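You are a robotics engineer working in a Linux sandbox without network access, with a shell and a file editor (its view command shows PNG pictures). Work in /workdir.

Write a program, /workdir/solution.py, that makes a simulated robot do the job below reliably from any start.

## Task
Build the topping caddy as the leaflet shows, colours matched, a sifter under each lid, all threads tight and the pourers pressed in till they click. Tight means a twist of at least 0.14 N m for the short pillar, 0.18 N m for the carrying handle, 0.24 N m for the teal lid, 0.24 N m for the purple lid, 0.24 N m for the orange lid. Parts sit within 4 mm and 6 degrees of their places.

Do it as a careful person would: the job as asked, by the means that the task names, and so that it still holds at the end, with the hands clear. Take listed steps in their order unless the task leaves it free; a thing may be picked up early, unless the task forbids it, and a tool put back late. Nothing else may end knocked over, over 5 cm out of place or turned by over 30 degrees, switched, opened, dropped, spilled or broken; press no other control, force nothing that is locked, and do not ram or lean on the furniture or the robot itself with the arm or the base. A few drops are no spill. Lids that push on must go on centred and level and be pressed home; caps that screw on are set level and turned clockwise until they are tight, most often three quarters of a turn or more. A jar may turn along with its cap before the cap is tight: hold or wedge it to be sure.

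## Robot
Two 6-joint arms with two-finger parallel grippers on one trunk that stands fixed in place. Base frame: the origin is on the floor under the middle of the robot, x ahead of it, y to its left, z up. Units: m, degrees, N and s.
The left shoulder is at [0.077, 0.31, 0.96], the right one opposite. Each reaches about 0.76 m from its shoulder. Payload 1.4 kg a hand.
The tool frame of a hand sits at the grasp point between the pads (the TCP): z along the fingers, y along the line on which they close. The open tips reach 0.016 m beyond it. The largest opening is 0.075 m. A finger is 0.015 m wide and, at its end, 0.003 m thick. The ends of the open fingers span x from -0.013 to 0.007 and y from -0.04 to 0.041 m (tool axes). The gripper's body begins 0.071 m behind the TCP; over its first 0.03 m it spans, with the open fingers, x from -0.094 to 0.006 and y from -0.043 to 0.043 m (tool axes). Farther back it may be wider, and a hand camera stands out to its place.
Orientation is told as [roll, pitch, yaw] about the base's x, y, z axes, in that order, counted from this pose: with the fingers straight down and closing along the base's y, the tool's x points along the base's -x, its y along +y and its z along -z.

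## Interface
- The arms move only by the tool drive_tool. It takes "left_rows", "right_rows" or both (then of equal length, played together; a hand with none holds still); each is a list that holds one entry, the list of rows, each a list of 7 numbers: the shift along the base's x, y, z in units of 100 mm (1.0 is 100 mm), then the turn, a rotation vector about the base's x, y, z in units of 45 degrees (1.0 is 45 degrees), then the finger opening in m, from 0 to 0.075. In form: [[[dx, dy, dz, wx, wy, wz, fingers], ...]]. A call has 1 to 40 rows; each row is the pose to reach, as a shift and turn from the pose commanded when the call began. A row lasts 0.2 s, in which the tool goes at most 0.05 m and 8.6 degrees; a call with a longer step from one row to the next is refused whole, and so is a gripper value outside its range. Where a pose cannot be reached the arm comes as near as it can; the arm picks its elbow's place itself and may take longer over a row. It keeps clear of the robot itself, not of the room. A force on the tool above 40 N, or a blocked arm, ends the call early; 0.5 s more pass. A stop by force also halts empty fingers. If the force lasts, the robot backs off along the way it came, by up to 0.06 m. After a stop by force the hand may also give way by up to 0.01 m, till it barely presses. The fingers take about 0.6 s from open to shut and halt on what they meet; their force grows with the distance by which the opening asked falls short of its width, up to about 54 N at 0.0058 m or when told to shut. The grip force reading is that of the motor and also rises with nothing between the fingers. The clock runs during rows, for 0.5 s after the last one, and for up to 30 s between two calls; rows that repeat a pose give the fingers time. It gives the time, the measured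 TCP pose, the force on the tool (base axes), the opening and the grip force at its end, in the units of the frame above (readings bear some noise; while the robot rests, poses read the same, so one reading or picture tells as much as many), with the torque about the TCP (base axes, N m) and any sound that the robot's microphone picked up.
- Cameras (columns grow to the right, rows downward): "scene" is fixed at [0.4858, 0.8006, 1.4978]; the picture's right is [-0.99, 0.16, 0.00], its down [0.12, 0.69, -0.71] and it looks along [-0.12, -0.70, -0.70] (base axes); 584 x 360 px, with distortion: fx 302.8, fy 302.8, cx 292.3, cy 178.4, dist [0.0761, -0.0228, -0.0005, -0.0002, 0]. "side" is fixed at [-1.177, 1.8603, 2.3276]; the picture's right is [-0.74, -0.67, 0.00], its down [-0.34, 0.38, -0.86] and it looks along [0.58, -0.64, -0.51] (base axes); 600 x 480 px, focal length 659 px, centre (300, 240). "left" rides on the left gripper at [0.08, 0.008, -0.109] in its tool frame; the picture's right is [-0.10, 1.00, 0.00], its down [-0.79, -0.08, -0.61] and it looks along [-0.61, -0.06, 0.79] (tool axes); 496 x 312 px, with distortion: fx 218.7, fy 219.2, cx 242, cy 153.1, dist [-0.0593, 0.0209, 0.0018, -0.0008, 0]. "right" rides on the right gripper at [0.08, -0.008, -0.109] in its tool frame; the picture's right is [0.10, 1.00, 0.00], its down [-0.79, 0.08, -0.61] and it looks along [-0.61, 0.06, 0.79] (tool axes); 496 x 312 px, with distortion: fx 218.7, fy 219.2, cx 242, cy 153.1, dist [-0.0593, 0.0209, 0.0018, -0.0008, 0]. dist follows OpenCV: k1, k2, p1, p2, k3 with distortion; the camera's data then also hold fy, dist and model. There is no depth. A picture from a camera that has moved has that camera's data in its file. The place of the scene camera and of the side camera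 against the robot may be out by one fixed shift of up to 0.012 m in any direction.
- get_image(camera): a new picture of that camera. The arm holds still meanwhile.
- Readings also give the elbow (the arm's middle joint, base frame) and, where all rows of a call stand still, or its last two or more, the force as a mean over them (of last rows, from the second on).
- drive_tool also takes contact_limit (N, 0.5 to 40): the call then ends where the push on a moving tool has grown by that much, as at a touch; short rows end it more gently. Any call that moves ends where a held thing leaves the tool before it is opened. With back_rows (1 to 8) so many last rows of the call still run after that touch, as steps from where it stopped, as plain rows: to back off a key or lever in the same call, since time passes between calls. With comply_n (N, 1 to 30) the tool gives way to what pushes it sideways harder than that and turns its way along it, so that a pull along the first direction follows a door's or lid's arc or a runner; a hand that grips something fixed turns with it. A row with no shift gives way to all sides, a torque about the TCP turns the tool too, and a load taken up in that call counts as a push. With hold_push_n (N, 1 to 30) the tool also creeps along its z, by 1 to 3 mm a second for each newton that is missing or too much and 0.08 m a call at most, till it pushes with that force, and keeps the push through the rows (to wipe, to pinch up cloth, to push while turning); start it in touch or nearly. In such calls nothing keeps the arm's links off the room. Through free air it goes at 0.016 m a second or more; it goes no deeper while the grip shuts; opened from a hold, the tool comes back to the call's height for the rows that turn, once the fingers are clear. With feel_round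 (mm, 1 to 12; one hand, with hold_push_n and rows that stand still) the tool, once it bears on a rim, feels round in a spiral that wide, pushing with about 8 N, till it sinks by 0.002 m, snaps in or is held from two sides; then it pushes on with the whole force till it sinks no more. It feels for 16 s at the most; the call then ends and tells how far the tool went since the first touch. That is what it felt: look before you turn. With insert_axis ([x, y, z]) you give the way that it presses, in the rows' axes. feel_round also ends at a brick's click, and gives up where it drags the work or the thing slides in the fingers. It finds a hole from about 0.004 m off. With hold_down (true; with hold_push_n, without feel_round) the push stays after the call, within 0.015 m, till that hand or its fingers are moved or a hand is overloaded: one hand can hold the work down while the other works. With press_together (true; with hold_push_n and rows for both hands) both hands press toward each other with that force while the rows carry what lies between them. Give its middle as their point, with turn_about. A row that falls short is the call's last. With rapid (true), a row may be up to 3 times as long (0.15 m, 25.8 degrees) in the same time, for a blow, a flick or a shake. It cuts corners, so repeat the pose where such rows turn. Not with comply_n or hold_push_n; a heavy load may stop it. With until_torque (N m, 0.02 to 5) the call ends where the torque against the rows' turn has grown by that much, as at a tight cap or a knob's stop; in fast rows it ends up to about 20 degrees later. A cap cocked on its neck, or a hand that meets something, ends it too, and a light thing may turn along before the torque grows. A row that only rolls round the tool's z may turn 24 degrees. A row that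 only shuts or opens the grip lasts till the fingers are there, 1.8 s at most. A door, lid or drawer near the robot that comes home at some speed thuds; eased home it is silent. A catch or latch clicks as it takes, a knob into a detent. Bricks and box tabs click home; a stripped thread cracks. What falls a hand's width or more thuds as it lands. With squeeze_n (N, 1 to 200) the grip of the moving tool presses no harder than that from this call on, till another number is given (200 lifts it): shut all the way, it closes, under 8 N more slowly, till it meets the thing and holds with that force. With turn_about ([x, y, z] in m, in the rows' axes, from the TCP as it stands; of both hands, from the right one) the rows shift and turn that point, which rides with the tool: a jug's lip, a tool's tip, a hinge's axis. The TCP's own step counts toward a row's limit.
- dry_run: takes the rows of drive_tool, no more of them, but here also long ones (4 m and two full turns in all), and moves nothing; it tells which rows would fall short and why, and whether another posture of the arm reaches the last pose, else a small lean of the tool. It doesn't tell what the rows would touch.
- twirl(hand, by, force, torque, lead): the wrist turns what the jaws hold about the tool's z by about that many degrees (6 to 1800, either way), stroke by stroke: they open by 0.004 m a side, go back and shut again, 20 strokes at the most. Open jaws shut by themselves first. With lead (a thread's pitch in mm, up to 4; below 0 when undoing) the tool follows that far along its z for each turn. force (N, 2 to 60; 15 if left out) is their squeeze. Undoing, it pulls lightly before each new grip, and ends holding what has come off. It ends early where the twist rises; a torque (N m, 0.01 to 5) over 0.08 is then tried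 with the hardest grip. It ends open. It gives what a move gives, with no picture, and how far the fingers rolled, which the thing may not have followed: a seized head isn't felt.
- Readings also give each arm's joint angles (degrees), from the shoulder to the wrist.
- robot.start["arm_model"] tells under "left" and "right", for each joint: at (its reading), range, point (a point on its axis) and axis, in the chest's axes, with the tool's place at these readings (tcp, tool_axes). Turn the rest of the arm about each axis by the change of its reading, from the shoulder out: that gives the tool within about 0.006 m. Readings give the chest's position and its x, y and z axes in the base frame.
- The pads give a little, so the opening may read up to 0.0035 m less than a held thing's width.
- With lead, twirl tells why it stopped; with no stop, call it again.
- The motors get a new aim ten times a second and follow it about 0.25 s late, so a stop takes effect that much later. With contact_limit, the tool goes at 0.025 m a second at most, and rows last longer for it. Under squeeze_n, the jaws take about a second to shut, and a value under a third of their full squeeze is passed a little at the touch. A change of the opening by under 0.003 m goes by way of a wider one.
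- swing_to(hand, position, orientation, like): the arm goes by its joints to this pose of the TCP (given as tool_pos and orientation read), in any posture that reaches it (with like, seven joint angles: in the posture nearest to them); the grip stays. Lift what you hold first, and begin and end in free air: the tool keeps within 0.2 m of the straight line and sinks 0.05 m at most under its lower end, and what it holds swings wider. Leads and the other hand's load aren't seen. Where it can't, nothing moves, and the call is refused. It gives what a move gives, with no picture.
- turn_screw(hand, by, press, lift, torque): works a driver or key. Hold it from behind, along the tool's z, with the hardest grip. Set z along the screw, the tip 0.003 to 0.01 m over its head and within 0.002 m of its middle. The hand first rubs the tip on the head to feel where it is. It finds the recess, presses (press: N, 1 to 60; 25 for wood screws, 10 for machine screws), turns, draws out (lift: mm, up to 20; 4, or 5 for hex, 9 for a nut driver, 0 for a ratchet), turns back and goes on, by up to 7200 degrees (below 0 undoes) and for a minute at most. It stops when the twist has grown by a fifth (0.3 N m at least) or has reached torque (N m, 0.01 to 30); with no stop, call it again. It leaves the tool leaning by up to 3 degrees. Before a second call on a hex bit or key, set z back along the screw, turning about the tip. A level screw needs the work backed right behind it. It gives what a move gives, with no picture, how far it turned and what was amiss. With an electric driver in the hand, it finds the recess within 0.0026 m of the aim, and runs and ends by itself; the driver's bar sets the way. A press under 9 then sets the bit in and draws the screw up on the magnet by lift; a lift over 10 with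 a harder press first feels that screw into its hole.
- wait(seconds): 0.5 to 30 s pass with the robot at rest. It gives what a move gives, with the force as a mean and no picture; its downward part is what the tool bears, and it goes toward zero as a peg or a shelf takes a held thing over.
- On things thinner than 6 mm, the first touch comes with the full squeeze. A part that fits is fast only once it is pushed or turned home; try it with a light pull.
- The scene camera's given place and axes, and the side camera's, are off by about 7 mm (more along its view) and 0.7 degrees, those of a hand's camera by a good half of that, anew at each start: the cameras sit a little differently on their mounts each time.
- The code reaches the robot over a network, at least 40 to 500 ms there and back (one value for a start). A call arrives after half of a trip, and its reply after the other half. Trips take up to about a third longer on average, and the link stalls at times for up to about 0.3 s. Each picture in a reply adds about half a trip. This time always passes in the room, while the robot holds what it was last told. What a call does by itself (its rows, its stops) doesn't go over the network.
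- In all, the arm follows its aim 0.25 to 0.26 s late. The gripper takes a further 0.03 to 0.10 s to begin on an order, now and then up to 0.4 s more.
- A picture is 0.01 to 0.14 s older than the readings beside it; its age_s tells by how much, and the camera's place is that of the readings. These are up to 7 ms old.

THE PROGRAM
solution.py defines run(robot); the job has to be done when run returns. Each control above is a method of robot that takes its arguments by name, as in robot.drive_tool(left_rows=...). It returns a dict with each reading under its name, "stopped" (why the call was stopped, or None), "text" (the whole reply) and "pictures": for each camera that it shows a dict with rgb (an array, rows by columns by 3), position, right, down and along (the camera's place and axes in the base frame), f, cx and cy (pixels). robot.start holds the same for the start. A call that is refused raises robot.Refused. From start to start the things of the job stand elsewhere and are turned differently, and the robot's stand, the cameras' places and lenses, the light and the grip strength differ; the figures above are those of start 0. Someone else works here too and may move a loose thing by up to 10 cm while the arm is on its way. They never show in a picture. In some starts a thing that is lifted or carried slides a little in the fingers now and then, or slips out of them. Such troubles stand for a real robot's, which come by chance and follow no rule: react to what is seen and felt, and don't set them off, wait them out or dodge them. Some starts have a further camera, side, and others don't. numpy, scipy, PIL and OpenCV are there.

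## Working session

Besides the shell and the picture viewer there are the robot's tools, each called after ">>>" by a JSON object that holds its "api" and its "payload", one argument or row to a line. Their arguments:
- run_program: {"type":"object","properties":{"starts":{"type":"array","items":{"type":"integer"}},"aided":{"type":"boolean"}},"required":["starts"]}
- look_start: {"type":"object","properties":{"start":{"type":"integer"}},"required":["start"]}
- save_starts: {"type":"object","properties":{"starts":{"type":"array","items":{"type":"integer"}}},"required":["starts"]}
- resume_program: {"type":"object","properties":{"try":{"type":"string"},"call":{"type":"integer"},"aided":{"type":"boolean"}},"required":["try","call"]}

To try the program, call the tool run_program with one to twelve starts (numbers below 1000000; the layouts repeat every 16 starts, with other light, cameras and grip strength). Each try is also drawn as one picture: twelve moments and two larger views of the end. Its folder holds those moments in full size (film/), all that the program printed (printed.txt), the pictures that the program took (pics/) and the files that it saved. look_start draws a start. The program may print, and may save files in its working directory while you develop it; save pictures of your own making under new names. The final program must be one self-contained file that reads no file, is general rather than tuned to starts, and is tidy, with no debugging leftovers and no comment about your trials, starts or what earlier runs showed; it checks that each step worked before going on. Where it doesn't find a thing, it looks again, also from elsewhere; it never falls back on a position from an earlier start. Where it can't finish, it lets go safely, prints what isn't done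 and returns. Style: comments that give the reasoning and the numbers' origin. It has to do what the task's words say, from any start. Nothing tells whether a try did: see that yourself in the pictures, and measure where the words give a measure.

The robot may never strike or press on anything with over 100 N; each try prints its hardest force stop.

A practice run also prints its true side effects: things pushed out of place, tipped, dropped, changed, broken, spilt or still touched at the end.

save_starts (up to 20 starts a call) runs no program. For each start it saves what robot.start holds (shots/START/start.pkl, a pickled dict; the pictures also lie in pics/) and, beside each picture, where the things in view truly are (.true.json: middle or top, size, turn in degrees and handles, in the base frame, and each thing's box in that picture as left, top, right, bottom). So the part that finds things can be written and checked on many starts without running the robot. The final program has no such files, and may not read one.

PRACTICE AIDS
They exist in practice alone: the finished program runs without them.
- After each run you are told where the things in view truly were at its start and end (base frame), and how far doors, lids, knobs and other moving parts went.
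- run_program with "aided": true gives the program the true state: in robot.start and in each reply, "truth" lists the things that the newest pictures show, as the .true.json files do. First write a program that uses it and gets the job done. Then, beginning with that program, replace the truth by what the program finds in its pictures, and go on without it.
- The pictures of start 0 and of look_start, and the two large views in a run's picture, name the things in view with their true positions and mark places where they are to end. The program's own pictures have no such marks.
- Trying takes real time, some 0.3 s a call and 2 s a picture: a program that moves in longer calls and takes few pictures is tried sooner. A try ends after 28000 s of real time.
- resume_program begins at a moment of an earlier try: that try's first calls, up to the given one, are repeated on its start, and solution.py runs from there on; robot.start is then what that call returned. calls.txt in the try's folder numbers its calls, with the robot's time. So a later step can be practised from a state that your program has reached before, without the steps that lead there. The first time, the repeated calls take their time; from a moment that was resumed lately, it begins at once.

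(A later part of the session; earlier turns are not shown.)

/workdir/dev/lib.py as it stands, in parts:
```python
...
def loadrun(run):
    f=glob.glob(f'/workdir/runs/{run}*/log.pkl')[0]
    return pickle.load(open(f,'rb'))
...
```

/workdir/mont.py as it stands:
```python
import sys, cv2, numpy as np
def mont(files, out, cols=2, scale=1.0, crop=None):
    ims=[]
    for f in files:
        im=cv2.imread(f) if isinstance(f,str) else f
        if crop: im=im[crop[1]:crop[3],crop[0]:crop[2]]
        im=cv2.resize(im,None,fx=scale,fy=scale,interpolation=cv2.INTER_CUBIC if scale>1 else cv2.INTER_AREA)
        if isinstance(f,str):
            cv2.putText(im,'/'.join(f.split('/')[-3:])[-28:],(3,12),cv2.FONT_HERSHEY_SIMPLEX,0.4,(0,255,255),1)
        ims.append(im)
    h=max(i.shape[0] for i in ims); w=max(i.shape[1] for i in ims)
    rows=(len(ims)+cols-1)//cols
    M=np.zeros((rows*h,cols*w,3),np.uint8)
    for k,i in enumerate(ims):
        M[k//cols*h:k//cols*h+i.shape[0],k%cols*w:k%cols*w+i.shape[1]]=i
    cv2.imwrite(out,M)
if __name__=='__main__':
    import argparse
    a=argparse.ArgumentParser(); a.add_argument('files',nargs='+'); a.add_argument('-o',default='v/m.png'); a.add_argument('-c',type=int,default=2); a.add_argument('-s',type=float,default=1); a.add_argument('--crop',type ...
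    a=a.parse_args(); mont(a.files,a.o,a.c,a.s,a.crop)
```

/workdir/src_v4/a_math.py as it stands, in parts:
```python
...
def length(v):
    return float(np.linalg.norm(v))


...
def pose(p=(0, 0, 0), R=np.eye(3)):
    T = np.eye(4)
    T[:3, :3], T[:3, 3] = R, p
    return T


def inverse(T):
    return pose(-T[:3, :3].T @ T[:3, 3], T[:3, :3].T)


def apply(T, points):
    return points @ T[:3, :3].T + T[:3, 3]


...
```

```bash
cd /workdir/dev; cat lib.py dv.py mk.py ed.py mock.py x3.py tt.py ovs.py hv.py; cat ../solution.py
```

```text
import glob,sys,pickle
for _f in sorted(glob.glob('/workdir/src/*.py')): exec(compile(open(_f).read(),_f,'exec'))
np.set_printoptions(suppress=True,linewidth=220,precision=3)
def overlay(pic,items,scale=2,crop=None,flip=True):
    im=cv2.resize(pic['rgb'][...,::-1],None,fx=scale,fy=scale,interpolation=cv2.INTER_CUBIC)
    for uv,col in items:
        for q in uv:
            if np.abs(q).max()<2000: cv2.circle(im,tuple((((q+.5)*scale-.5)*16).astype(int).tolist()),16,col,-1,cv2.LINE_AA,4)
    if crop: im=im[crop[1]*scale:crop[3]*scale,crop[0]*scale:crop[2]*scale]
    return cv2.rotate(im,cv2.ROTATE_180) if flip else im
sys.path.insert(0,'/workdir')
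from mont import mont
def truth_of(start):
    import json
    out=[]
    for f in sorted(glob.glob(f'/workdir/shots/{start%16}/pics/*.true.json')):
        for t in json.load(open(f))['things']:
            if not any(t['name']==o['name'] and np.allclose(t['centre'],o['centre'],atol=.003) for o in out): out.append(t)
    return out
TN={'base':'caddy base','plate':'guard plate','pillar':'short pillar','handle':'carrying handle'}
def compare(p,truth):
    n=TN.get(p.name,'sifter insert' if 'sifter' in p.name else p.name)
    c=[t for t in truth if t['name']==n]
    if not c: return None
    t=min(c,key=lambda t:length(np.array(t['centre'])-p.middle()))
    return (p.middle()-t['centre'])*1e3,t
def drawall(b,view,pic,scale=2,crop=None):
    items=[]
    for p in b.things():
        if p is b.rack: continue
        o=view.outline(p.shape.edges,p.world(),[s for k,g in b.screens(view.camera.parent).items() if k is not p for s in g])
        items.append((o[0],(0,255,0)))
    return overlay(pic,items,scale,crop)
def loadrun(run):
    f=glob.glob(f'/workdir/runs/{run}*/log.pkl')[0]
    return pickle.load(open(f,'rb'))
def alltruth(st,log):
    out=[]
    for r in [st]+[x[2] for x in log]:
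        for t in r.get('truth') or []:
            if not any(t['name']==o['name'] and np.allclose(t['centre'],o['centre'],atol=.003) for o in out): out.append(t)
    return out
class Fake:
    def get_image(s,camera): return s.next
def relook(run,note):
    st,log=loadrun(run); r=Fake(); r.start=st; b=Bench(r); b.note=lambda *a:note(b,*a)
    for i,(n,k,rep) in enumerate(log):
        if 'left_tool_pos' in rep:
            for a in b.arms: a.read(rep)
        if n=='get_image':
            r.next=rep; b.i=i; b.pic=rep['pictures'][k['camera']]; b.look(b.left if k['camera']=='left' else b.right)
    return b,alltruth(st,log)
exec(compile(open('/workdir/dev/dv.py').read(),'dv.py','exec'))
# helpers for experiments
import os,glob
U=np.repeat([MM,DEG],3)
def ckpt(b,name):
    r=b.robot; n=b.__dict__.pop('note',None); b.robot=None
    t=[x[2]['time_s'] for x in r.log if 'time_s' in x[2]]
    pickle.dump(b,open(f'ck_{name}.pkl','wb')); b.robot=r
    if n: b.note=n
    print(f'## checkpoint {name} call {len(r.log)} t={t[-1] if t else 0}')
def restore(r,run,name,cls):
    b=pickle.load(open(glob.glob(f'/workdir/runs/{run}*/ck_{name}.pkl')[0],'rb')); b.robot=r; b.__class__=cls
    for a in b.arms: a.read(r.start)
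    b.base.shape,b.plate.shape,b.pillar.shape,b.handle.shape,b.rack.shape=BASE,PLATE,PILLAR,HANDLE,RACK
    for s in b.sifters: s.shape=SIFTER
    for d,f in ((b.cruets,cruet_shape),(b.pourers,pourer_shape),(b.shakers,shaker_shape),(b.lids,lid_shape)):
        for c in d: d[c].shape=(closed_shaker_shape if d[c].shape.kind=='closed shaker' else f)(c)
    return b
def tru(b,p,label=''):
    c=compare(p,getattr(b.robot,'latest',[]))
    print(' ',label,p.name,*(('belief-truth',c[0].round(1),'truth',c[1]['centre'],c[1]['yaw'],c[1]['tilt'],'belief yaw %.0f tilt %.1f'%(yaw_of(p.world())/DEG,tilt_of(p.world())/DEG)) if c else ['no truth']))
def last(b): return [x[2] for x in b.robot.log if 'time_s' in x[2]][-1]
def show(*Ss):
    for i,l in enumerate(LEANS): print('%3.0f'%(l/DEG),*[''.join('.' if v<=0 else str(min(9,int(v*10))) for v in S[i]) for S in Ss])
def tr(b,p):
    if isinstance(p,str): t=[t for t in b.robot.latest if t['name']==p]; t=t[0] if t else None
    else: c=compare(p,getattr(b.robot,'latest',[])); t=c and c[1]
    return '%s %s %s'%((np.array(t['centre'])*1e3).round().astype(int),t['yaw'],t['tilt']) if t else '?'
def st(b,arm,label='',*names):
    r=last(b)
    extra=[l[:110] for l in r['text'].split('\n') if l.split(':')[0].split('_')[0] not in('left','right','time','chest position','chest axes') and 'joints allow' not in l]
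    print(' ',label,'z %.1f h %.1f'%((arm.world()[2,3]-TABLE)/MM,heading_of(arm.world())/DEG),'F',r[arm.side+'_wrist_force'],r[arm.side+'_ft_torque'],'w',r[arm.side+'_grip_width'],r[arm.side+'_gripper_force'],*[tr(b,n) for n in names],extra or '')
def verbose(b,parts,more=()):
    def note(what,*a):
        if what=='measure' and a[1] in parts and a[2].shown: f=a[2]; print('    see',a[0].camera.parent.side[0],a[1].name,'%d/%d'%(f.matched,f.shown),'s %.1f'%f.surprise(),(f.nudge/U).round(1))
        if what=='plan': print('plan',a[0].name,'%.2f'%a[1],a[2].arm.side,'h %.0f lean %.0f head %.0f -> %.0f'%(a[2].grip.height/MM,a[2].lean/DEG,a[2].heading/DEG,a[3].heading/DEG))
        if what=='twist': print('    twist',a[2],'%.1f'%(heading_of(a[0].world())/DEG),tr(b,a[1]),*[tr(b,m) for m in more])
        if what=='stroke': print('    stroke %.0f'%(heading_of(a[0].world())/DEG),last(b)[a[0].side+'_ft_torque'][2],'STOP' if last(b)['stopped'] else '',tr(b,a[1]),*[tr(b,m) for m in more])
        if what=='doubt': print('    doubt %.2f at %.0f'%(a[0]/MM,a[1]/DEG))
        if what=='lowered': print('    lowered',(a[2].offset(a[1])/MM).round(1),tr(b,a[1]),tr(b,a[2].parent))
    b.note=note
def weigh(b,arm):
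    f=np.mean([b.call('wait',seconds=.5)[arm.side+'_wrist_force'] for _ in range(1)],0); print('  force',f,'sag',(arm.sag/DEG).round(2))
def job(b,part,seat,more=()):
    verbose(b,[part],more); take,give=b.plan(part,seat); b.pick(take,part); weigh(b,take.arm); b.insert(give,part,seat); return give
def done(b,hold,part,seat):
    print('left',b.leave(hold,part,seat),(seat.offset(part)/MM).round(1),tr(b,part),tr(b,seat.parent),tr(b,b.base)); b.park(hold.arm)
def watch(b):
    """saves an overlay for each look"""
    os.makedirs('ov',exist_ok=True); old=b.note
    def note(what,*a):
        old(what,*a)
        if what=='look':
            pic=b.robot.log[-1][2]['pictures'][a[0].camera.parent.side]
            cv2.imwrite('ov/%03d.jpg'%len(b.robot.log),drawall(b,a[0],pic))
    b.note=note
def job(b,part,seat,more=()):
    verbose(b,[part],more); watch(b); take,give=b.plan(part,seat); b.pick(take,part); weigh(b,take.arm); b.insert(give,part,seat); return give
def nm(p): return p.name.replace(' ','_')
def err(b,p,ref=None):
    """belief minus truth of p relative to ref, mm"""
    L=getattr(b.robot,'latest',[]); c=compare(p,L); d=ref and compare(ref,L)
    if not c: return '?'
    return str((c[0]-(d[0] if d else 0)).round().astype(int)).replace('  ',' ')+'t%s'%c[1]['tilt']
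def logged(b):
    cur={}
    def P(*a): print('[%d]'%len(b.robot.log),*a)
    def note(what,*a):
        if what=='plan':
            cur['p']=a[0]; P('plan',a[0].name,'%.2f'%a[1],*([a[2].arm.side,'h %.0f lean %.0f head %.0f -> %.0f'%(a[2].grip.height/MM,a[2].lean/DEG,a[2].heading/DEG,a[3].heading/DEG)] if a[1] else []))
        if what=='measure' and a[2].shown and (a[1] is cur.get('p') or a[1].carrier() or a[1] is cur.get('s')):
            f=a[2]; P('   see',a[0].camera.parent.side[0],a[1].name,'%d/%d'%(f.matched,f.shown),'s %.1f'%f.surprise(),(f.nudge/U).round(1))
        if what=='twist': print('     twist',a[2],'%.1f'%(heading_of(a[0].world())/DEG),tr(b,a[1]),tr(b,a[1].parent))
        if what=='stroke': P('   stroke %.0f'%(heading_of(a[0].world())/DEG),last(b)[a[0].side+'_ft_torque'][2],last(b)[a[0].side+'_wrist_force'],'STOP' if last(b)['stopped'] else '',tr(b,a[1]),tr(b,a[1].parent))
        if what=='doubt': print('    doubt %.2f at %.0f'%(a[0]/MM,a[1]/DEG))
        if what=='lowered': P('   lowered to %.1f'%(a[3]/MM),(a[2].offset(a[1])/MM).round(1),'err',err(b,a[1],a[2].parent),'F',last(b)[a[0].side+'_wrist_force'])
        if what=='drag': P('   drag',(a[0]/U).round(1),tr(b,b.base),tr(b,b.pillar))
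        if what=='press': P('   press',a[3],b.snaps,(a[2].offset(a[1])/MM).round(1))
        if what=='meeting': P('   meeting',a[0],a[1])
        if what=='drive' and a[1]['stopped'] and 'torque' not in a[1]['stopped']: P('   STOPPED',a[1]['stopped'])
        if what=='drive':
            h=[l for l in a[1]['text'].split('\n') if l.startswith('heard')]
            if h: P('   ',h)
    b.note=note; watch(b)
    def checkpoint(name,*extra):
        b.extra=extra; del b.checkpoint; ckpt(b,'%s_%s'%(nm(cur['p']) if 'p' in cur else '',name)); b.checkpoint=checkpoint
    b.checkpoint=checkpoint; b.cur=cur
def restore(r,run,name,cls=None):
    b=pickle.load(open(glob.glob(f'/workdir/runs/{run}*/ck_{name}.pkl')[0],'rb')); b.robot=r; b.__class__=Job
    for a in b.arms: a.read(r.start)
    b.base.shape,b.plate.shape,b.pillar.shape,b.handle.shape,b.rack.shape=BASE,PLATE,PILLAR,HANDLE,RACK
    for s in b.sifters: s.shape=SIFTER
    for d,f in ((b.cruets,cruet_shape),(b.pourers,pourer_shape),(b.shakers,shaker_shape),(b.lids,lid_shape)):
        for c in d: d[c].shape=(closed_shaker_shape if d[c].shape.kind=='closed shaker' else f)(c)
    old=b.__dict__.get('cur',{}); logged(b); b.cur.update(old); return b
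def rest(b,until=None):
    for part,seat,finish in b.steps():
        if part.seat: continue
        s=seat(); b.cur['s']=s.parent; b.fit(part,s,finish)
        print('  DONE',part.name,(s.offset(part)/MM).round(1),tr(b,part),tr(b,s.parent),tr(b,b.base)); b.checkpoint('done')
        if part.name==until: break
def handgap(TR,wR,TL,wL):
    A=[(s,TR@T) for s,T in hand_solids('right',wR)]; B=[(s,TL@T) for s,T in hand_solids('left',wL)]
    best=(9,)
    for i,(a,Ta) in enumerate(A):
        for j,(s,T) in enumerate(B):
            best=min(best,(s.distance(apply(inverse(T)@Ta,a.skin)).min(),i,j))
    return '%.0f(%d,%d)'%(best[0]/MM,*best[1:])
import time
def logged(b):
    cur=b.__dict__.get('cur',{}); t0=time.time()
    def P(*a): print('[%d]'%len(b.robot.log),*a)
    def note(what,*a):
        if what=='plan':
            cur['p']=a[0]; P('plan',a[0].name,'%.2f'%a[1],*([a[2].arm.side,'h %.0f lean %.0f head %.0f -> %.0f'%(a[2].grip.height/MM,a[2].lean/DEG,a[2].heading/DEG,a[3].heading/DEG)] if a[1] else []))
        if what=='measure' and a[2].shown and (a[1] is cur.get('p') or a[1].carrier() or a[1] is b.base or a[2].shown>14 and a[2].surprise()>=5):
            f=a[2]; P('   see',a[0].camera.parent.side[0],a[1].name,'%d/%d'%(f.matched,f.shown),'s %.1f'%f.surprise(),(f.nudge/U).round(1))
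        if what=='twist': print('     twist',a[2],'%.1f'%(heading_of(a[0].world())/DEG),tr(b,a[1]),tr(b,a[1].parent))
        if what=='stroke': P('   stroke %.0f'%(heading_of(a[0].world())/DEG),last(b)[a[0].side+'_ft_torque'][2],last(b)[a[0].side+'_wrist_force'],'STOP' if last(b)['stopped'] else '',tr(b,a[1]),tr(b,a[1].parent))
        if what=='doubt': print('    doubt %.2f at %.0f'%(a[0]/MM,a[1]/DEG))
        if what=='lowered': P('   lowered to %.1f'%(a[3]/MM),(a[2].offset(a[1])/MM).round(1),'err',err(b,a[1],a[2].parent),'F',last(b)[a[0].side+'_wrist_force'])
        if what=='drag': P('   drag',(a[0]/U).round(1),tr(b,b.base),tr(b,b.pillar))
        if what=='press': P('   press',a[3],b.snaps,(a[2].offset(a[1])/MM).round(1))
        if what=='meeting': P('   meeting %.2f'%a[0],a[1].foot,'%.0f %.0f'%(a[1].heading/DEG,a[1].facing/DEG))
        if what=='drive' and a[1]['stopped'] and 'torque' not in a[1]['stopped']: P('   STOPPED',a[1]['stopped'])
        if what=='drive':
            h=[l for l in a[1]['text'].split('\n') if l.startswith('heard')]
            if h: P('   ',h)
        if what=='trouble': P('TROUBLE',a[0]); b.checkpoint('trouble%d'%len(b.robot.log))
        if what=='done':
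            p=a[0]; P('DONE',p.name,p.seat and (p.seat.offset(p)/MM).round(1),tr(b,p),p.parent and tr(b,p.parent),tr(b,b.base),'wall %.0f cpu %.0f'%(time.time()-t0,time.process_time())); b.checkpoint('done%d'%b.done)
    b.note=note; watch(b)
    def checkpoint(name,*extra):
        b.extra=extra; del b.checkpoint; ckpt(b,name if name[:4] in('done','trou','surv') else '%s_%s'%(nm(cur['p']),name)); b.checkpoint=checkpoint
    b.checkpoint=checkpoint; b.cur=cur
def whole(r,b=None):
    if b is None: b=Job(r); logged(b)
    g=dict(globals()); g['Job']=lambda r:b
    type(run)(run.__code__,g)(r)
    if b.done<22: raise RuntimeError('stopped at step %d'%b.done)
# usage: mk.py experiment.py   -> solution.py runs dev/<experiment> on top of src
import sys
open('/workdir/solution.py','w').write(f'''import sys; sys.path.insert(0,'/workdir/dev')
import lib, rec, traceback
exec(compile(open('/workdir/dev/{sys.argv[1]}').read(),'{sys.argv[1]}','exec'),lib.__dict__)
def run(robot):
    r=rec.Recorder(robot)
    out=sys.stdout; sys.stdout=open('log.txt','w',buffering=1); end='ok'
    try: lib.experiment(r)
    except Exception as x: traceback.print_exc(file=sys.stdout); end=repr(x)[:150]
    finally: r.save(); sys.stdout.close(); sys.stdout=out; print(end)
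''')
class Ed:
    def __init__(s,f): s.f='/workdir/src/'+f; s.s=open(s.f).read()
    def rep(s,a,b):
        assert a in s.s,('missing',a)
        s.s=s.s.replace(a,b); s.save(); return s
    def cut(s,a,b,new):
        i=s.s.index(a); j=s.s.index(b,i+1) if b else len(s.s); s.s=s.s[:i]+new+s.s[j:]; s.save(); return s
    def save(s): open(s.f,'w').write(s.s)
# logic test without the simulator: an ideal robot and eyes that always agree
from virt import *
import random,traceback
class Refused(Exception): pass
class Mock(Job):
    calls=0; turnt=0; pfail=0
    def call(self,control,**k):
        self.calls+=1; side=[s for s in('left','right') if s+'_rows' in k][0]; arm=getattr(self,side); rows=np.array(k[side+'_rows'][0])
        assert len(rows)<=40 and 0<=rows[:,6].min() and rows[:,6].max()<=.075
        d=np.diff(rows[:,:6],axis=0,prepend=np.zeros((1,6))); assert np.linalg.norm(d[:,:3],axis=1).max()<.5 and np.linalg.norm(d[:,3:],axis=1).max()*45<8.6
        stop=None
        if 'until_torque' in k:
            self.turnt+=1
            if self.turnt%3==0: stop='torque'; rows=rows[:2]
        T=nudged(arm.command,rows[-1,:6]*np.repeat([.1,45*DEG],3)); q=arm.ideal_solve(T)
        if (q<arm.limits[:,0]).any() or (q>arm.limits[:,1]).any(): print('LIMIT',side,(q/DEG).round())
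        arm.note(T); arm.width=max(rows[-1,6],getattr(arm,'on',0) if rows[-1,6]==0 else 0)
        self.snaps+=1
        return {'stopped':stop,'text':'',side+'_ft_torque':[0,0,.6]}
    def grasp(self,hold,part):
        hold.arm.on=hold.grip.width
        if random.random()<self.pfail/(2 if part.shape.kind=='shaker' else 10): hold.arm.on=0
        super().grasp(hold,part)
    def tighten_aloft(self,whole,shaker):
        self.other(whole.arm).on=.045*(random.random()>self.pfail*3); super().tighten_aloft(whole,shaker)
    def look(self,arm,chief=()):
        self.calls+=1; self.belief.cov*=.5; self.belief.cov+=1e-12*np.eye(len(self.belief.cov))
        for p in self.missing(): p.known=True; p.sightings=2
        v=random.random()>self.pfail
        return {p:v for p in self.parts}
    def lower(self,*a): return super().lower(*a) and random.random()>self.pfail*3
    def route(self,arm,goal,ignore,margin):
        w=super().route(arm,goal,ignore,margin)
        if not w and margin<MARGIN: print('NOWAY',arm.side,self.clearance(arm,np.array([arm.posture(),goal])),arm.world()[:3,3],[f.name for f in traceback.extract_stack()[-7:-1]])
        return w
    def note(self,what,*a):
        if what=='done': print(self.done,a[0].name,self.calls,end='; ',flush=True)
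for n in map(int,sys.argv[2:]):
    random.seed(n); b=setup(n); b.__class__=Mock; b.pfail=float(sys.argv[1]); b.robot.Refused=Refused; b.belief.cov*=0.01
    t=time.time()
    try: whole(None,b)
    except Exception: traceback.print_exc()
    print('%.0fs'%(time.time()-t))
def experiment(r):
    whole(r)
from lib import *
# tt.py RUN from to names...: true poses per call
st,log=loadrun(sys.argv[1]); prev=None
for i in range(int(sys.argv[2])-1,min(int(sys.argv[3]),len(log))):
    n,k,r=log[i]; s='left' if 'left_rows' in k or k.get('camera')=='left' else 'right'
    T=[(t['name'].split()[0][:3]+t['name'].split()[1][:3],(np.array(t['centre'])*1e3).round().astype(int).tolist(),t['yaw'],t['tilt']) for t in r.get('truth') or [] if any(a in t['name'] for a in sys.argv[4:])]
    print(i+1,n[:5],s[0],len(k.get(s+'_rows',[[]])[0]),(np.array(r.get(s+'_tool_pos',[0]))*1e3).round(),r.get(s+'_orientation'),r.get(s+'_wrist_force'),r.get(s+'_grip_width'),T if T!=prev else '')
    prev=T
import cv2,sys,glob,numpy as np
# ovs.py RUN:i[:x0,y0,x1,y1] ...
ims=[]
for a in sys.argv[1:]:
    r,i,*c=a.split(':'); run=glob.glob(f'/workdir/runs/{r}*')[0]; im=cv2.imread(f'{run}/ov/{int(i):03d}.jpg'); x0,y0,x1,y1=map(int,c[0].split(',')) if c else (236,150,756,624)
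    im=cv2.resize(im[y0:y1,x0:x1],(460,420)); cv2.putText(im,r[-2:]+':'+i,(4,14),0,.5,(0,0,255)); ims.append(im)
while len(ims)%3: ims.append(ims[0]*0)
cv2.imwrite('/workdir/v/a.png',np.vstack([np.hstack(ims[i:i+3]) for i in range(0,len(ims),3)]))
from lib import *
# find pictures in which the other hand's camera stalk is in view
out=[]
for run in sys.argv[1:]:
    st,log=loadrun(run); r=Fake(); r.start=st; b=pickle.load(open(glob.glob(f'/workdir/runs/{run}*/ck_done22.pkl')[0],'rb')); b.robot=r
    for i,(n,k,rep) in enumerate(log):
        if 'left_tool_pos' in rep:
            for a in b.arms: a.read(rep)
        if n=='get_image':
            arm=getattr(b,k['camera']); o=b.other(arm); pic=rep['pictures'][k['camera']]; arm.note_picture(pic); v=View(pic,arm.camera,arm.whites)
            P=apply(o.world(),np.array([[.04,0,-.11],[.09,0,-.11],[0,0,-.11]])); uv,ins=v.pixels(P); d=length(P[0]-arm.camera.world()[:3,3])
            if ins.all() and d<.4:
                items=[(v.pixels(apply(o.world()@T,s.corners))[0],(0,255,0)) for s,T in hand_solids(o.side,o.width)]
                items.append((v.pixels(apply(o.world(),np.array([[x,0,-.11] for x in np.arange(0,.11,.01)])))[0],(0,0,255)))
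                out.append((length(uv[1]-uv[2]),run,i,overlay(pic,items,2)))
out.sort(key=lambda a:-a[0]); print([(round(a[0]),a[1],a[2]) for a in out[:20]])
S=[out[i][3] for i in (0,len(out)//6,len(out)//3,len(out)//2)]
cv2.imwrite('/workdir/v/a.png',np.vstack([np.hstack(S[:2]),np.hstack(S[2:])]))
import sys; sys.path.insert(0,'/workdir/dev')
import lib, rec, traceback
exec(compile(open('/workdir/dev/x3.py').read(),'x3.py','exec'),lib.__dict__)
def run(robot):
    r=rec.Recorder(robot)
    out=sys.stdout; sys.stdout=open('log.txt','w',buffering=1); end='ok'
    try: lib.experiment(r)
    except Exception as x: traceback.print_exc(file=sys.stdout); end=repr(x)[:150]
    finally: r.save(); sys.stdout.close(); sys.stdout=out; print(end)
```

```bash
cd /workdir; ls runs | tr '\n' ' '; echo; grep -E "TROUBLE|giving up|not done|heard: (thud|crack)|STOPPED" runs/03[0-9]*/log.txt | cut -c1-170; ls runs/036_start46
```

```text
002_start0 003_start0 004_start0 005_start0 006_start0 006_start3 006_start7 007_start0 007_start3 008_start0 009_start0 010_start0 011_start0 012_start0 013_start0 014_start0 015_start0 016_start0 017_start0 018_start0 019_start0 020_start0 021_start0 022_start0 023_start0 024_start0 025_start0 026_start0 027_start0 028_start17 028_start18 028_start19 028_start20 028_start21 028_start22 028_start23 028_start24 028_start25 028_start26 028_start27 028_start28 029_start32 029_start33 030_start0 031_start0 032_start0 033_start32 034_start33 034_start34 034_start35 034_start36 034_start37 034_start38 034_start39 034_start40 035_start34 035_start37 035_start40 036_start41 036_start42 036_start43 036_start44 036_start45 036_start46 036_start47 036_start48 036_start49 036_start50 036_start51 036_start52 
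runs/034_start33/log.txt:[478] TROUBLE the sifter 2 is not where it was
runs/034_start33/log.txt:[750] TROUBLE the teal lid is not where it was
runs/034_start34/log.txt:[33] TROUBLE the pillar is not where it was
runs/034_start34/log.txt:[125] TROUBLE the base did not follow the hand
runs/034_start34/log.txt:[152] TROUBLE the base did not follow the hand
runs/034_start34/log.txt:[177] TROUBLE the base did not follow the hand
runs/034_start34/log.txt:giving up: the base did not follow the hand
runs/034_start34/log.txt:not done: pillar, plate, handle, red cruet, green cruet, yellow cruet, red pourer, green pourer, yellow pourer, purple shaker, orange shaker, tea
runs/034_start36/log.txt:[91] TROUBLE the pillar does not go in
runs/034_start36/log.txt:[213] TROUBLE the base did not follow the hand
runs/034_start37/log.txt:[118] TROUBLE the base did not follow the hand
runs/034_start37/log.txt:[153] TROUBLE the base did not follow the hand
runs/034_start37/log.txt:[201] TROUBLE the pillar came loose
runs/034_start37/log.txt:[246] TROUBLE the pillar came loose
runs/034_start37/log.txt:giving up: the base did not follow the hand
runs/034_start37/log.txt:not done: pillar, plate, handle, red cruet, green cruet, yellow cruet, red pourer, green pourer, yellow pourer, purple shaker, orange shaker, tea
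runs/034_start38/log.txt:[77] TROUBLE the pillar does not go in
runs/034_start38/log.txt:[192] TROUBLE the base did not follow the hand
runs/034_start38/log.txt:[487]    STOPPED stopped in row 14 (right hand): the held thing left the tool; the commanded pose is now the measured one
runs/034_start38/log.txt:[487]     ['heard: thud']
runs/034_start38/log.txt:[487] TROUBLE the orange shaker slipped out of the fingers
runs/034_start38/log.txt:[593] TROUBLE the purple lid is not where it was
runs/034_start38/log.txt:[603] TROUBLE the purple lid is not where it was
runs/034_start38/log.txt:[613] TROUBLE the purple lid is not where it was
runs/034_start38/log.txt:[623] TROUBLE the purple lid is not where it was
runs/034_start39/log.txt:[176] TROUBLE the base did not follow the hand
runs/034_start39/log.txt:[553] TROUBLE the sifter 3 is not where it was
runs/034_start39/log.txt:[586] TROUBLE the purple lid is not where it was
runs/034_start39/log.txt:[658]    STOPPED stopped in row 8 (left hand): the held thing left the tool; the commanded pose is now the measured one
runs/034_start39/log.txt:[658] TROUBLE the purple shaker slipped out of the fingers
runs/034_start39/log.txt:[786] TROUBLE not found: purple shaker
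runs/034_start39/log.txt:[913] TROUBLE not found: purple shaker
runs/034_start39/log.txt:[1040] TROUBLE not found: purple shaker
runs/034_start39/log.txt:giving up: not found: purple shaker
runs/034_start39/log.txt:not done: purple shaker, orange lid, orange shaker, teal lid, teal shaker
runs/034_start40/log.txt:[78] TROUBLE the pillar does not go in
runs/034_start40/log.txt:[78] TROUBLE out of the left arm's reach
runs/034_start40/log.txt:[78] TROUBLE out of the left arm's reach
runs/034_start40/log.txt:[78] TROUBLE out of the left arm's reach
runs/034_start40/log.txt:giving up: out of the left arm's reach
runs/034_start40/log.txt:not done: pillar, plate, handle, red cruet, green cruet, yellow cruet, red pourer, green pourer, yellow pourer, purple shaker, orange shaker, tea
runs/035_start34/log.txt:[185]     ['heard: thud, thud']
runs/035_start34/log.txt:[198]     ['heard: thud']
runs/035_start34/log.txt:[213]     ['heard: thud']
runs/036_start41/log.txt:[398] TROUBLE the teal shaker is not where it was
runs/036_start42/log.txt:[158] TROUBLE the plate does not sit right
runs/036_start43/log.txt:[490] TROUBLE the sifter 2 does not go in
runs/036_start43/log.txt:[568]     ['heard: thud']
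runs/036_start43/log.txt:[568] TROUBLE the fingers closed to 0 mm on the purple lid
runs/036_start44/log.txt:[44] TROUBLE the pillar slipped out of the fingers
runs/036_start44/log.txt:[165] TROUBLE the caddy is not where it was
runs/036_start44/log.txt:[296] TROUBLE the caddy is not where it was
runs/036_start44/log.txt:[683] TROUBLE neither arm can take the orange lid to its place
runs/036_start45/log.txt:[242] TROUBLE the caddy is not where it was
runs/036_start45/log.txt:[311] TROUBLE the red cruet does not go in
runs/036_start45/log.txt:[668] TROUBLE neither arm can take the orange lid to its place
runs/036_start46/log.txt:[282] TROUBLE the yellow cruet slipped out of the fingers
runs/036_start46/log.txt:[407] TROUBLE not found: yellow cruet
runs/036_start46/log.txt:[528] TROUBLE not found: yellow cruet
runs/036_start46/log.txt:[649] TROUBLE not found: yellow cruet
runs/036_start46/log.txt:[770] TROUBLE not found: yellow cruet
runs/036_start46/log.txt:giving up: not found: yellow cruet
runs/036_start46/log.txt:not done: yellow cruet, red pourer, green pourer, yellow pourer, purple shaker, orange shaker, teal shaker, sifter 1, sifter 2, sifter 3, purple 
runs/036_start47/log.txt:[473] TROUBLE the sifter 2 does not go in
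runs/036_start48/log.txt:[412] TROUBLE the sifter 1 is not where it was
runs/036_start50/log.txt:[252] TROUBLE the caddy is not where it was
runs/036_start51/log.txt:[135] TROUBLE the plate is not where it was
runs/036_start51/log.txt:[489] TROUBLE the sifter 2 does not go in
runs/036_start52/log.txt:[122] TROUBLE the plate is not where it was
runs/036_start52/log.txt:[334] TROUBLE the yellow cruet does not go in
runs/036_start52/log.txt:[498] TROUBLE not found: yellow cruet
runs/036_start52/log.txt:[649] TROUBLE not found: yellow cruet
runs/036_start52/log.txt:[800] TROUBLE not found: yellow cruet
runs/036_start52/log.txt:[951] TROUBLE not found: yellow cruet
runs/036_start52/log.txt:giving up: not found: yellow cruet
runs/036_start52/log.txt:not done: yellow cruet, red pourer, green pourer, yellow pourer, purple shaker, orange shaker, teal shaker, sifter 1, sifter 2, sifter 3, purple 
calls.txt
ck_done1.pkl
ck_done2.pkl
ck_done3.pkl
ck_done4.pkl
ck_done5.pkl
ck_done6.pkl
ck_green_cruet_in.pkl
ck_handle_in.pkl
ck_pillar_in.pkl
ck_plate_in.pkl
ck_red_cruet_in.pkl
ck_survey.pkl
ck_trouble282.pkl
ck_trouble407.pkl
ck_trouble528.pkl
ck_trouble649.pkl
ck_trouble770.pkl
film
film.png
log.pkl
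log.txt
ov
pics
printed.txt
solution.py
```

```bash
cd /workdir/dev; cat sl.py; cat rec.py; sed -n '/yellow cruet/,$p' ../runs/036_start46/log.txt | sed -n 1,40p | cut -c1-200
```

```text
from lib import *
for run in sys.argv[1:]:
    st,log=loadrun(run)
    for i,(n,k,r) in enumerate(log):
        if r.get('stopped') and 'left the tool' in r['stopped']:
            side='left' if 'left_rows' in k else 'right'
            for j in range(i-4,i+2):
                n,k,r=log[j]
                if n=='drive_tool':
                    s='left' if 'left_rows' in k else 'right'; R=np.array(k[s+'_rows'][0])
                    print(run,j+1,s,len(R),r['time_s'],r[s+'_tool_pos'],r[s+'_grip_width'],r[s+'_gripper_force'],r['stopped'])
                    if j==i: print(R[:,:3].round(2).tolist()); print(r['text'][-400:]); print([(t['name'],t['centre'],t['tilt']) for t in r.get('truth',[]) if 'shaker' in t['name']])
# development wrapper: records all calls, so that a try can be replayed offline
import pickle,time,copy
class Recorder:
    def __init__(s,robot): s._r=robot; s.start=robot.start; s.Refused=robot.Refused; s.log=[]; s.truth={}; s.take(robot.start)
    def take(s,r):
        if r.get('truth') is not None:
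            s.latest=r['truth']
    def __getattr__(s,name):
        if name.startswith('_') or name=='latest': raise AttributeError(name)
        f=getattr(s._r,name)
        def g(**k):
            r=f(**k); s.log.append((name,k,r)); s.take(r); return r
        return g
    def save(s): pickle.dump((s.start,s.log),open('log.pkl','wb'))
[266] plan yellow cruet 1.00 right h 82 lean 38 head 20 -> 27
[268]    see r yellow cruet 109/126 s 1.5 [-0.7  0.5  1.2 -0.1 -0.3 -1.1]
[274]    see r base 50/53 s 1.3 [-0.1  0.7  1.   0.   0.  -0.2]
[274]    see r yellow cruet 16/108 s 1.1 [ 0.2  0.5 -1.4  0.3  0.1 -0.8]
[275]    see r base 50/55 s 1.1 [ 0.1 -0.3  0.4 -0.1  0.  -0.1]
[275]    see r yellow cruet 30/80 s 5.0 [ 21.   10.4  19.9   8.2 -16.4   1.3]
    doubt 6.66 at -154
[277]    see l yellow cruet 29/58 s 0.7 [ 2.8  0.9  2.6  1.  -2.1 -0.2]
the yellow cruet slipped out of the fingers; trying again
[282] TROUBLE the yellow cruet slipped out of the fingers
## checkpoint trouble282 call 282 t=648.4
[288]    see r base 110/160 s 0.7 [ 0.2 -0.9 -0.3  0.1 -0.1  0.1]
[290]    see r base 76/97 s 1.6 [-1.1  0.4  1.   0.1  0.1  0.1]
[290]    see r yellow cruet 19/63 s 2.5 [ 0.8  0.5 -3.3 -1.1 -0.5 -0. ]
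[292]    see r base 57/69 s 0.5 [ 0.1  0.1 -0.1 -0.  -0.   0.1]
[292]    see r yellow cruet 13/56 s 5.2 [ 4.  -2.8 -6.7  1.1  0.6  0. ]
[294]    see r base 87/130 s 0.6 [-0.5 -0.2  0.2  0.1  0.1 -0. ]
[297]    see l base 66/86 s 0.9 [ 0.1  0.1 -1.1  0.   0.  -0. ]
[299]    see l base 49/51 s 1.3 [ 1.2 -1.1 -2.   0.1  0.  -0.1]
[304]    see r base 75/91 s 0.6 [-0.1  0.2  0.6  0.1  0.  -0. ]
[306]    see r base 60/75 s 0.8 [ 0.6 -0.4  0.5  0.1 -0.1 -0. ]
[308]    see r base 72/90 s 1.4 [-1.4 -0.9  1.6  0.2  0.1 -0.1]
[317]    see r base 66/99 s 0.4 [ 0.3  0.5 -0.1  0.  -0.   0. ]
[320]    see l base 67/86 s 1.5 [ 0.9  0.8 -0.5  0.2  0.1  0. ]
[327]    see r base 77/93 s 0.8 [-0.1 -0.5  0.6  0.1  0.1 -0. ]
[329]    see r base 69/88 s 0.5 [-0.3  0.5 -0.2  0.   0.   0. ]
[333]    see r base 81/101 s 0.7 [-0.4 -0.8  0.4  0.   0.1 -0. ]
[335]    see r base 8/27 s 1.0 [ 0.5  0.9 -0.1 -0.  -0.1  0. ]
[340]    see r base 121/165 s 0.7 [-0.2  0.5 -0.1  0.   0.  -0. ]
[343]    see l base 35/42 s 1.0 [-0.5  0.6 -0.7  0.1  0.   0. ]
[345]    see l base 48/61 s 0.2 [ 0.2 -0.2 -0.3 -0.   0.   0. ]
[350]    see r base 100/120 s 0.9 [ 0.6  0.2 -0.5  0.1  0.  -0.1]
[352]    see r base 59/96 s 0.7 [-0.8 -0.3  0.4  0.  -0.   0.1]
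[363]    see r base 54/84 s 1.0 [-0.2  0.8 -0.   0.  -0.1  0.1]
[366]    see l base 81/97 s 0.7 [ 0.9 -0.3 -0.7 -0.  -0.   0. ]
[373]    see r base 80/103 s 1.0 [ 0.6  0.4 -0.1  0.2 -0.  -0. ]
[379]    see r base 87/110 s 0.9 [ 0.5 -0.3  0.7  0.  -0.1 -0.1]
[381]    see r base 8/31 s 0.8 [ 0.5  0.4  0.4  0.  -0.1  0. ]
[386]    see r base 3/24 s 0.6 [ 0.1 -0.5 -0.6 -0.1  0.   0. ]
[396]    see r base 106/118 s 1.5 [ 1.5 -0.3 -0.3  0.1  0.  -0.2]
```

```bash
cd /workdir/dev; cat > sl2.py <<'EOF'
from lib import *
# slides of carried parts: truth relative to the tool reading, per carry episode
for run in sys.argv[1:]:
    st,log=loadrun(run); ep={}; out=[]; n_ep=0
    for i,(n,k,r) in enumerate(log):
        if n!='drive_tool': continue
        s='left' if 'left_rows' in k else 'right'; R=np.array(k[s+'_rows'][0])
        roll,pitch,yaw=np.array(r[s+'_orientation'])*DEG; T=pose(r[s+'_tool_pos'],rot(Z*yaw)@rot(Y*pitch)@rot(X*roll)@FINGERS_DOWN)
        tt=r.get('truth') or []
        if R[-1,6]==0:
            if s not in ep:
                c=[t for t in tt if t['name'] not in('caddy base',) and 'rack' not in t['name'] and 'leaflet' not in t['name']]
                if not c: continue
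                t=min(c,key=lambda t:length((np.array(t['centre'])-T[:3,3])*[1,1,.4]))
                if length((np.array(t['centre'])-T[:3,3])*[1,1,.4])>.045: ep[s]=None; continue
                ep[s]=dict(name=t['name'],rel=[],t0=r['time_s'],i=i+1,last=np.array(t['centre']))
            e=ep[s]
            if e is None: continue
            c=[t for t in tt if t['name']==e['name']]
            if c:
                t=min(c,key=lambda t:length(np.array(t['centre'])-T[:3,3]))
                e['rel'].append((i+1,r['time_s']-e['t0'],apply(inverse(T),np.array(t['centre']))*1e3,t['tilt'],r[s+'_grip_width']*1e3))
        elif s in ep:
            e=ep.pop(s)
            if e and len(e['rel'])>3:
                n_ep+=1
                rel=e['rel'][:6]
                j=[(b[0],round(b[1],1),(b[2]-a[2]).round().astype(int).tolist(),b[3],round(b[4]-a[4],1)) for a,b in zip(rel,rel[1:]) if length(b[2]-a[2])>6.5 or abs(b[4]-a[4])>1 or b[3]>8]
                if j: out.append((e['name'],e['i'],j[:2]))
    print(run,n_ep,'episodes')
    for o in out: print('    ',*o)
EOF
python3 sl2.py 034_start33 034_start35 034_start36 034_start38 034_start39 035_start34 035_start37 035_start40 036_start4{1,2,3,4,5,6,7,8,9} 036_start5{0,1,2} 2>&1 | cut -c1-190
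```

```text
034_start33 24 episodes
     short pillar 105 [(106, 5.9, [11, -6, -5], 0, 0.0)]
     short pillar 117 [(120, 3.7, [1, 0, 0], 0, -1.2)]
     guard plate 161 [(163, 6.2, [3, 8, -2], 0, 0.0)]
     purple shaker 386 [(388, 8.8, [10, 8, -5], 0, 0.0)]
     teal shaker 433 [(435, 5.2, [5, 8, -4], 1, 0.0)]
     sifter insert 450 [(452, 5.8, [4, 9, 0], 3, 0.0)]
     sifter insert 499 [(501, 7.4, [8, 9, -3], 2, 0.0)]
     sifter insert 631 [(633, 5.1, [1, -4, -1], 13, 0.0), (641, 17.2, [0, 1, -2], 9, 0.0)]
034_start35 26 episodes
     short pillar 41 [(43, 6.3, [4, -1, -6], 0, 0.0)]
     short pillar 147 [(149, 3.4, [-1, 1, 0], 0, -1.2)]
     red cruet 259 [(261, 8.8, [-2, 4, -11], 0, 0.0)]
     green cruet 280 [(282, 16.2, [1, 2, -4], 18, 0.0)]
     purple shaker 374 [(376, 9.5, [-10, -4, 0], 2, 0.0)]
     orange shaker 394 [(396, 8.4, [-6, 3, -6], 0, 0.0)]
     sifter insert 462 [(464, 7.7, [-1, -8, 4], 1, 0.0)]
     sifter insert 481 [(483, 6.5, [-2, -6, 1], 0, 0.0)]
034_start36 26 episodes
     short pillar 113 [(115, 5.6, [8, -2, -3], 0, 0.0)]
     short pillar 184 [(185, 2.1, [1, -5, 3], 0, -1.7)]
     short pillar 226 [(230, 5.5, [2, -1, -2], 0, -1.4)]
     short pillar 246 [(248, 2.9, [0, 0, 0], 0, -1.1), (249, 4.3, [0, 0, 0], 0, -1.1)]
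     guard plate 260 [(262, 7.0, [2, 9, 0], 0, -0.1)]
     red cruet 361 [(363, 6.9, [-5, 5, -9], 0, 0.0)]
     green cruet 381 [(383, 5.7, [6, -4, -1], 0, 0.0)]
     green pourer 438 [(440, 6.0, [2, -8, 2], 0, 0.0)]
     purple shaker 475 [(477, 8.7, [10, 8, -3], 1, 0.0)]
     orange shaker 496 [(498, 8.1, [-3, 5, -8], 0, 0.0)]
     teal shaker 514 [(516, 6.0, [9, 6, -2], 2, 0.0)]
     sifter insert 568 [(570, 7.1, [6, 7, 0], 1, 0.0)]
     sifter insert 583 [(585, 5.7, [4, 8, -1], 0, 0.0)]
034_start38 25 episodes
     short pillar 168 [(169, 2.9, [1, -1, 0], 0, -2.4)]
     orange shaker 485 [(487, 7.3, [80, 56, 167], 0, -44.8), (488, 12.6, [-22, 528, -18], 0, 0.0)]
034_start39 22 episodes
     short pillar 63 [(65, 6.0, [3, 0, -4], 1, -2.8)]
     short pillar 146 [(147, 3.1, [1, 0, -1], 0, -1.5)]
     short pillar 154 [(155, 3.5, [-2, 0, 2], 0, -1.6)]
     red cruet 328 [(330, 10.9, [1, 2, -7], 1, 0.0)]
035_start34 4 episodes
     short pillar 106 [(107, 6.7, [-3, -1, 2], 0, -2.1)]
035_start37 3 episodes
     short pillar 100 [(101, 4.1, [-3, -3, -2], 0, -2.5)]
     short pillar 112 [(113, 1.7, [2, 0, 1], 1, -1.2)]
035_start40 3 episodes
     short pillar 33 [(35, 4.4, [-3, -6, 0], 1, 0.0)]
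     short pillar 98 [(99, 6.4, [11, -5, -5], 0, -2.0)]
036_start41 21 episodes
     short pillar 102 [(103, 3.2, [-3, -4, -3], 0, -1.6)]
     short pillar 118 [(120, 4.5, [-1, -7, -1], 1, 0.0)]
     carrying handle 156 [(158, 7.1, [11, -7, -2], 0, 0.0)]
     red cruet 240 [(242, 11.6, [12, 10, -6], 6, 0.0)]
     green cruet 265 [(267, 6.7, [11, -4, -2], 1, 0.0)]
     yellow cruet 286 [(288, 5.5, [2, -6, -2], 0, 0.0)]
     red pourer 305 [(307, 5.4, [-2, -6, 2], 1, 0.0)]
     green pourer 325 [(327, 6.7, [10, -6, 0], 0, 0.0)]
     yellow pourer 345 [(347, 5.1, [4, -8, -1], 0, 0.0)]
     purple shaker 362 [(364, 8.7, [-1, -6, 2], 1, 0.0)]
     orange shaker 381 [(383, 9.1, [5, 6, -7], 0, 0.0)]
     sifter insert 639 [(641, 6.4, [4, 15, -4], 0, 0.0)]
036_start42 22 episodes
     carrying handle 187 [(189, 6.4, [10, -10, -2], 0, 0.0)]
     carrying handle 253 [(254, 1.9, [4, -6, 0], 0, 0.0)]
     red cruet 269 [(271, 10.4, [-2, 7, -8], 0, 0.1)]
     green cruet 289 [(291, 8.2, [13, -2, -2], 1, 0.0)]
     yellow cruet 310 [(312, 5.0, [0, -8, -1], 0, 0.0)]
     red pourer 327 [(329, 5.1, [-2, -5, 3], 1, 0.0)]
     green pourer 345 [(347, 6.1, [6, -13, 3], 2, 0.0)]
     yellow pourer 366 [(368, 5.0, [3, -6, 1], 1, 0.0)]
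     orange shaker 407 [(409, 8.5, [6, 10, -12], 0, 0.0)]
036_start43 23 episodes
     short pillar 35 [(37, 5.1, [4, -3, -6], 0, 0.0)]
     short pillar 100 [(101, 5.2, [-8, -1, 1], 0, 0.0)]
     guard plate 130 [(132, 6.5, [-11, 0, 4], 0, 0.0)]
     purple shaker 364 [(366, 10.4, [-13, -8, 4], 0, -0.1)]
     teal shaker 403 [(405, 6.0, [-3, -7, 4], 0, 0.0)]
     sifter insert 421 [(423, 6.3, [0, -12, 3], 0, 0.0)]
     sifter insert 439 [(441, 7.9, [-5, -9, 6], 1, 0.0)]
     sifter insert 513 [(515, 7.9, [-2, -11, 8], 1, 0.0)]
     sifter insert 541 [(543, 8.0, [-3, 13, -2], 1, 0.0)]
     sifter insert 568 [(570, 3.4, [-24, -26, -28], 0, 0.0), (571, 8.6, [53, 386, 129], 0, 0.0)]
     teal shaker 797 [(799, 6.0, [2, -9, -2], 0, 0.0)]
036_start44 24 episodes
     short pillar 42 [(44, 5.0, [16, -3, 21], 13, -18.5), (45, 6.0, [0, 1, 0], 13, 0.0)]
     short pillar 69 [(71, 8.5, [-6, -1, -2], 0, 0.0)]
     short pillar 131 [(132, 6.7, [7, -3, 0], 0, 0.0)]
     guard plate 158 [(166, 21.3, [-7, -1, 1], 0, 0.0)]
     purple shaker 436 [(438, 13.3, [12, 4, -3], 0, 0.0)]
     orange shaker 456 [(458, 14.4, [-10, 4, -4], 1, 0.0)]
     teal shaker 490 [(492, 6.2, [10, 3, -1], 1, 0.0)]
     sifter insert 509 [(511, 6.8, [4, 8, 1], 0, 0.1)]
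     sifter insert 526 [(528, 7.2, [7, 8, 3], 1, 0.0)]
036_start45 23 episodes
     short pillar 114 [(115, 1.6, [0, -1, 2], 1, -1.6)]
     carrying handle 151 [(153, 7.7, [6, -3, 2], 0, 0.0)]
     red cruet 236 [(238, 9.0, [6, -2, 3], 1, 0.0), (243, 25.2, [-8, 0, -1], 1, 0.0)]
     red cruet 331 [(333, 10.1, [6, -3, 5], 0, 0.0)]
036_start46 9 episodes
     short pillar 37 [(39, 4.9, [-6, -7, 1], 0, 0.0)]
     short pillar 102 [(103, 2.9, [9, 0, -1], 0, 0.0)]
     guard plate 132 [(134, 6.3, [12, 5, -5], 1, 0.0)]
     carrying handle 151 [(153, 6.6, [9, -4, -4], 1, 0.0)]
     red cruet 230 [(232, 10.6, [3, 11, -10], 0, 0.0)]
     green cruet 253 [(255, 8.2, [-3, -9, 6], 1, -0.1)]
     yellow cruet 271 [(272, 2.2, [19, 1, 21], 0, -1.3), (273, 5.9, [-12, -5, 8], 47, -4.6)]
036_start47 23 episodes
     short pillar 37 [(39, 5.6, [6, 6, -7], 0, -0.1)]
     guard plate 143 [(145, 6.4, [-5, -10, 4], 0, 0.0)]
     purple shaker 363 [(365, 12.8, [-10, -13, 3], 1, 0.0)]
     teal shaker 400 [(402, 5.2, [-2, -10, 2], 1, 0.0)]
     sifter insert 418 [(420, 6.4, [7, -8, 0], 1, 0.0)]
     sifter insert 432 [(434, 7.3, [2, -13, 5], 1, 0.0)]
     sifter insert 494 [(496, 7.7, [3, -14, 4], 1, 0.0)]
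     sifter insert 513 [(515, 6.1, [6, -17, -1], 0, 0.0)]
     sifter insert 593 [(595, 5.7, [-9, -3, 3], 1, 0.0)]
036_start48 21 episodes
     short pillar 104 [(105, 7.4, [14, -6, -4], 0, -2.2)]
     guard plate 130 [(132, 6.9, [-1, 17, 0], 0, 0.0)]
     carrying handle 150 [(152, 6.4, [-8, 3, 4], 1, 0.0)]
     red cruet 233 [(235, 8.1, [2, -5, 15], 1, 0.0)]
     green cruet 253 [(255, 7.0, [7, 3, 2], 1, 0.0)]
     green pourer 308 [(310, 6.1, [0, 9, 2], 1, 0.2)]
     purple shaker 345 [(347, 12.5, [14, 17, -6], 0, 0.0)]
     orange shaker 367 [(369, 9.3, [-9, -5, 3], 1, 0.0)]
     teal shaker 385 [(387, 5.6, [5, 13, -3], 0, 0.0)]
     sifter insert 430 [(432, 7.6, [16, -8, 0], 0, 0.0)]
     sifter insert 447 [(449, 7.0, [8, 9, -1], 1, 0.0)]
     sifter insert 463 [(465, 5.2, [5, 11, -2], 0, 0.0)]
     sifter insert 539 [(541, 6.1, [6, -3, -3], 0, -0.1)]
036_start49 21 episodes
     short pillar 105 [(106, 6.2, [10, -8, -4], 0, -2.8)]
     guard plate 137 [(139, 7.0, [9, 5, -3], 1, 0.0)]
     purple shaker 352 [(354, 10.0, [11, 9, -5], 0, 0.0)]
     teal shaker 406 [(408, 6.0, [5, 8, -3], 1, 0.0)]
     sifter insert 426 [(428, 6.2, [3, 11, 2], 0, 0.0)]
     sifter insert 441 [(443, 8.0, [8, 6, -1], 1, 0.0)]
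     sifter insert 461 [(463, 6.7, [6, 9, -4], 0, 0.0)]
036_start50 22 episodes
     red cruet 246 [(248, 8.9, [-1, -5, 6], 1, 0.0), (253, 25.4, [1, 5, -6], 1, 0.0)]
     orange shaker 426 [(428, 9.2, [-8, 1, -2], 0, 0.0)]
036_start51 22 episodes
     short pillar 35 [(37, 5.1, [3, 2, -6], 0, 0.0)]
     red cruet 246 [(248, 9.2, [-3, 3, -9], 1, 0.0)]
     purple shaker 363 [(365, 10.1, [-10, -4, 1], 0, 0.0)]
     orange shaker 383 [(385, 10.1, [-7, 5, -8], 1, 0.0)]
     sifter insert 448 [(450, 8.0, [0, -8, 4], 0, 0.0)]
     sifter insert 509 [(511, 7.9, [-1, -6, 5], 1, 0.0)]
     sifter insert 546 [(548, 6.2, [0, -6, 1], 1, 0.0)]
036_start52 9 episodes
     guard plate 134 [(136, 6.1, [6, 4, -2], 1, 0.0)]
     carrying handle 155 [(164, 21.2, [-8, -3, 4], 0, 0.0)]
     red cruet 234 [(236, 7.1, [-4, 3, -10], 0, -0.3)]
```

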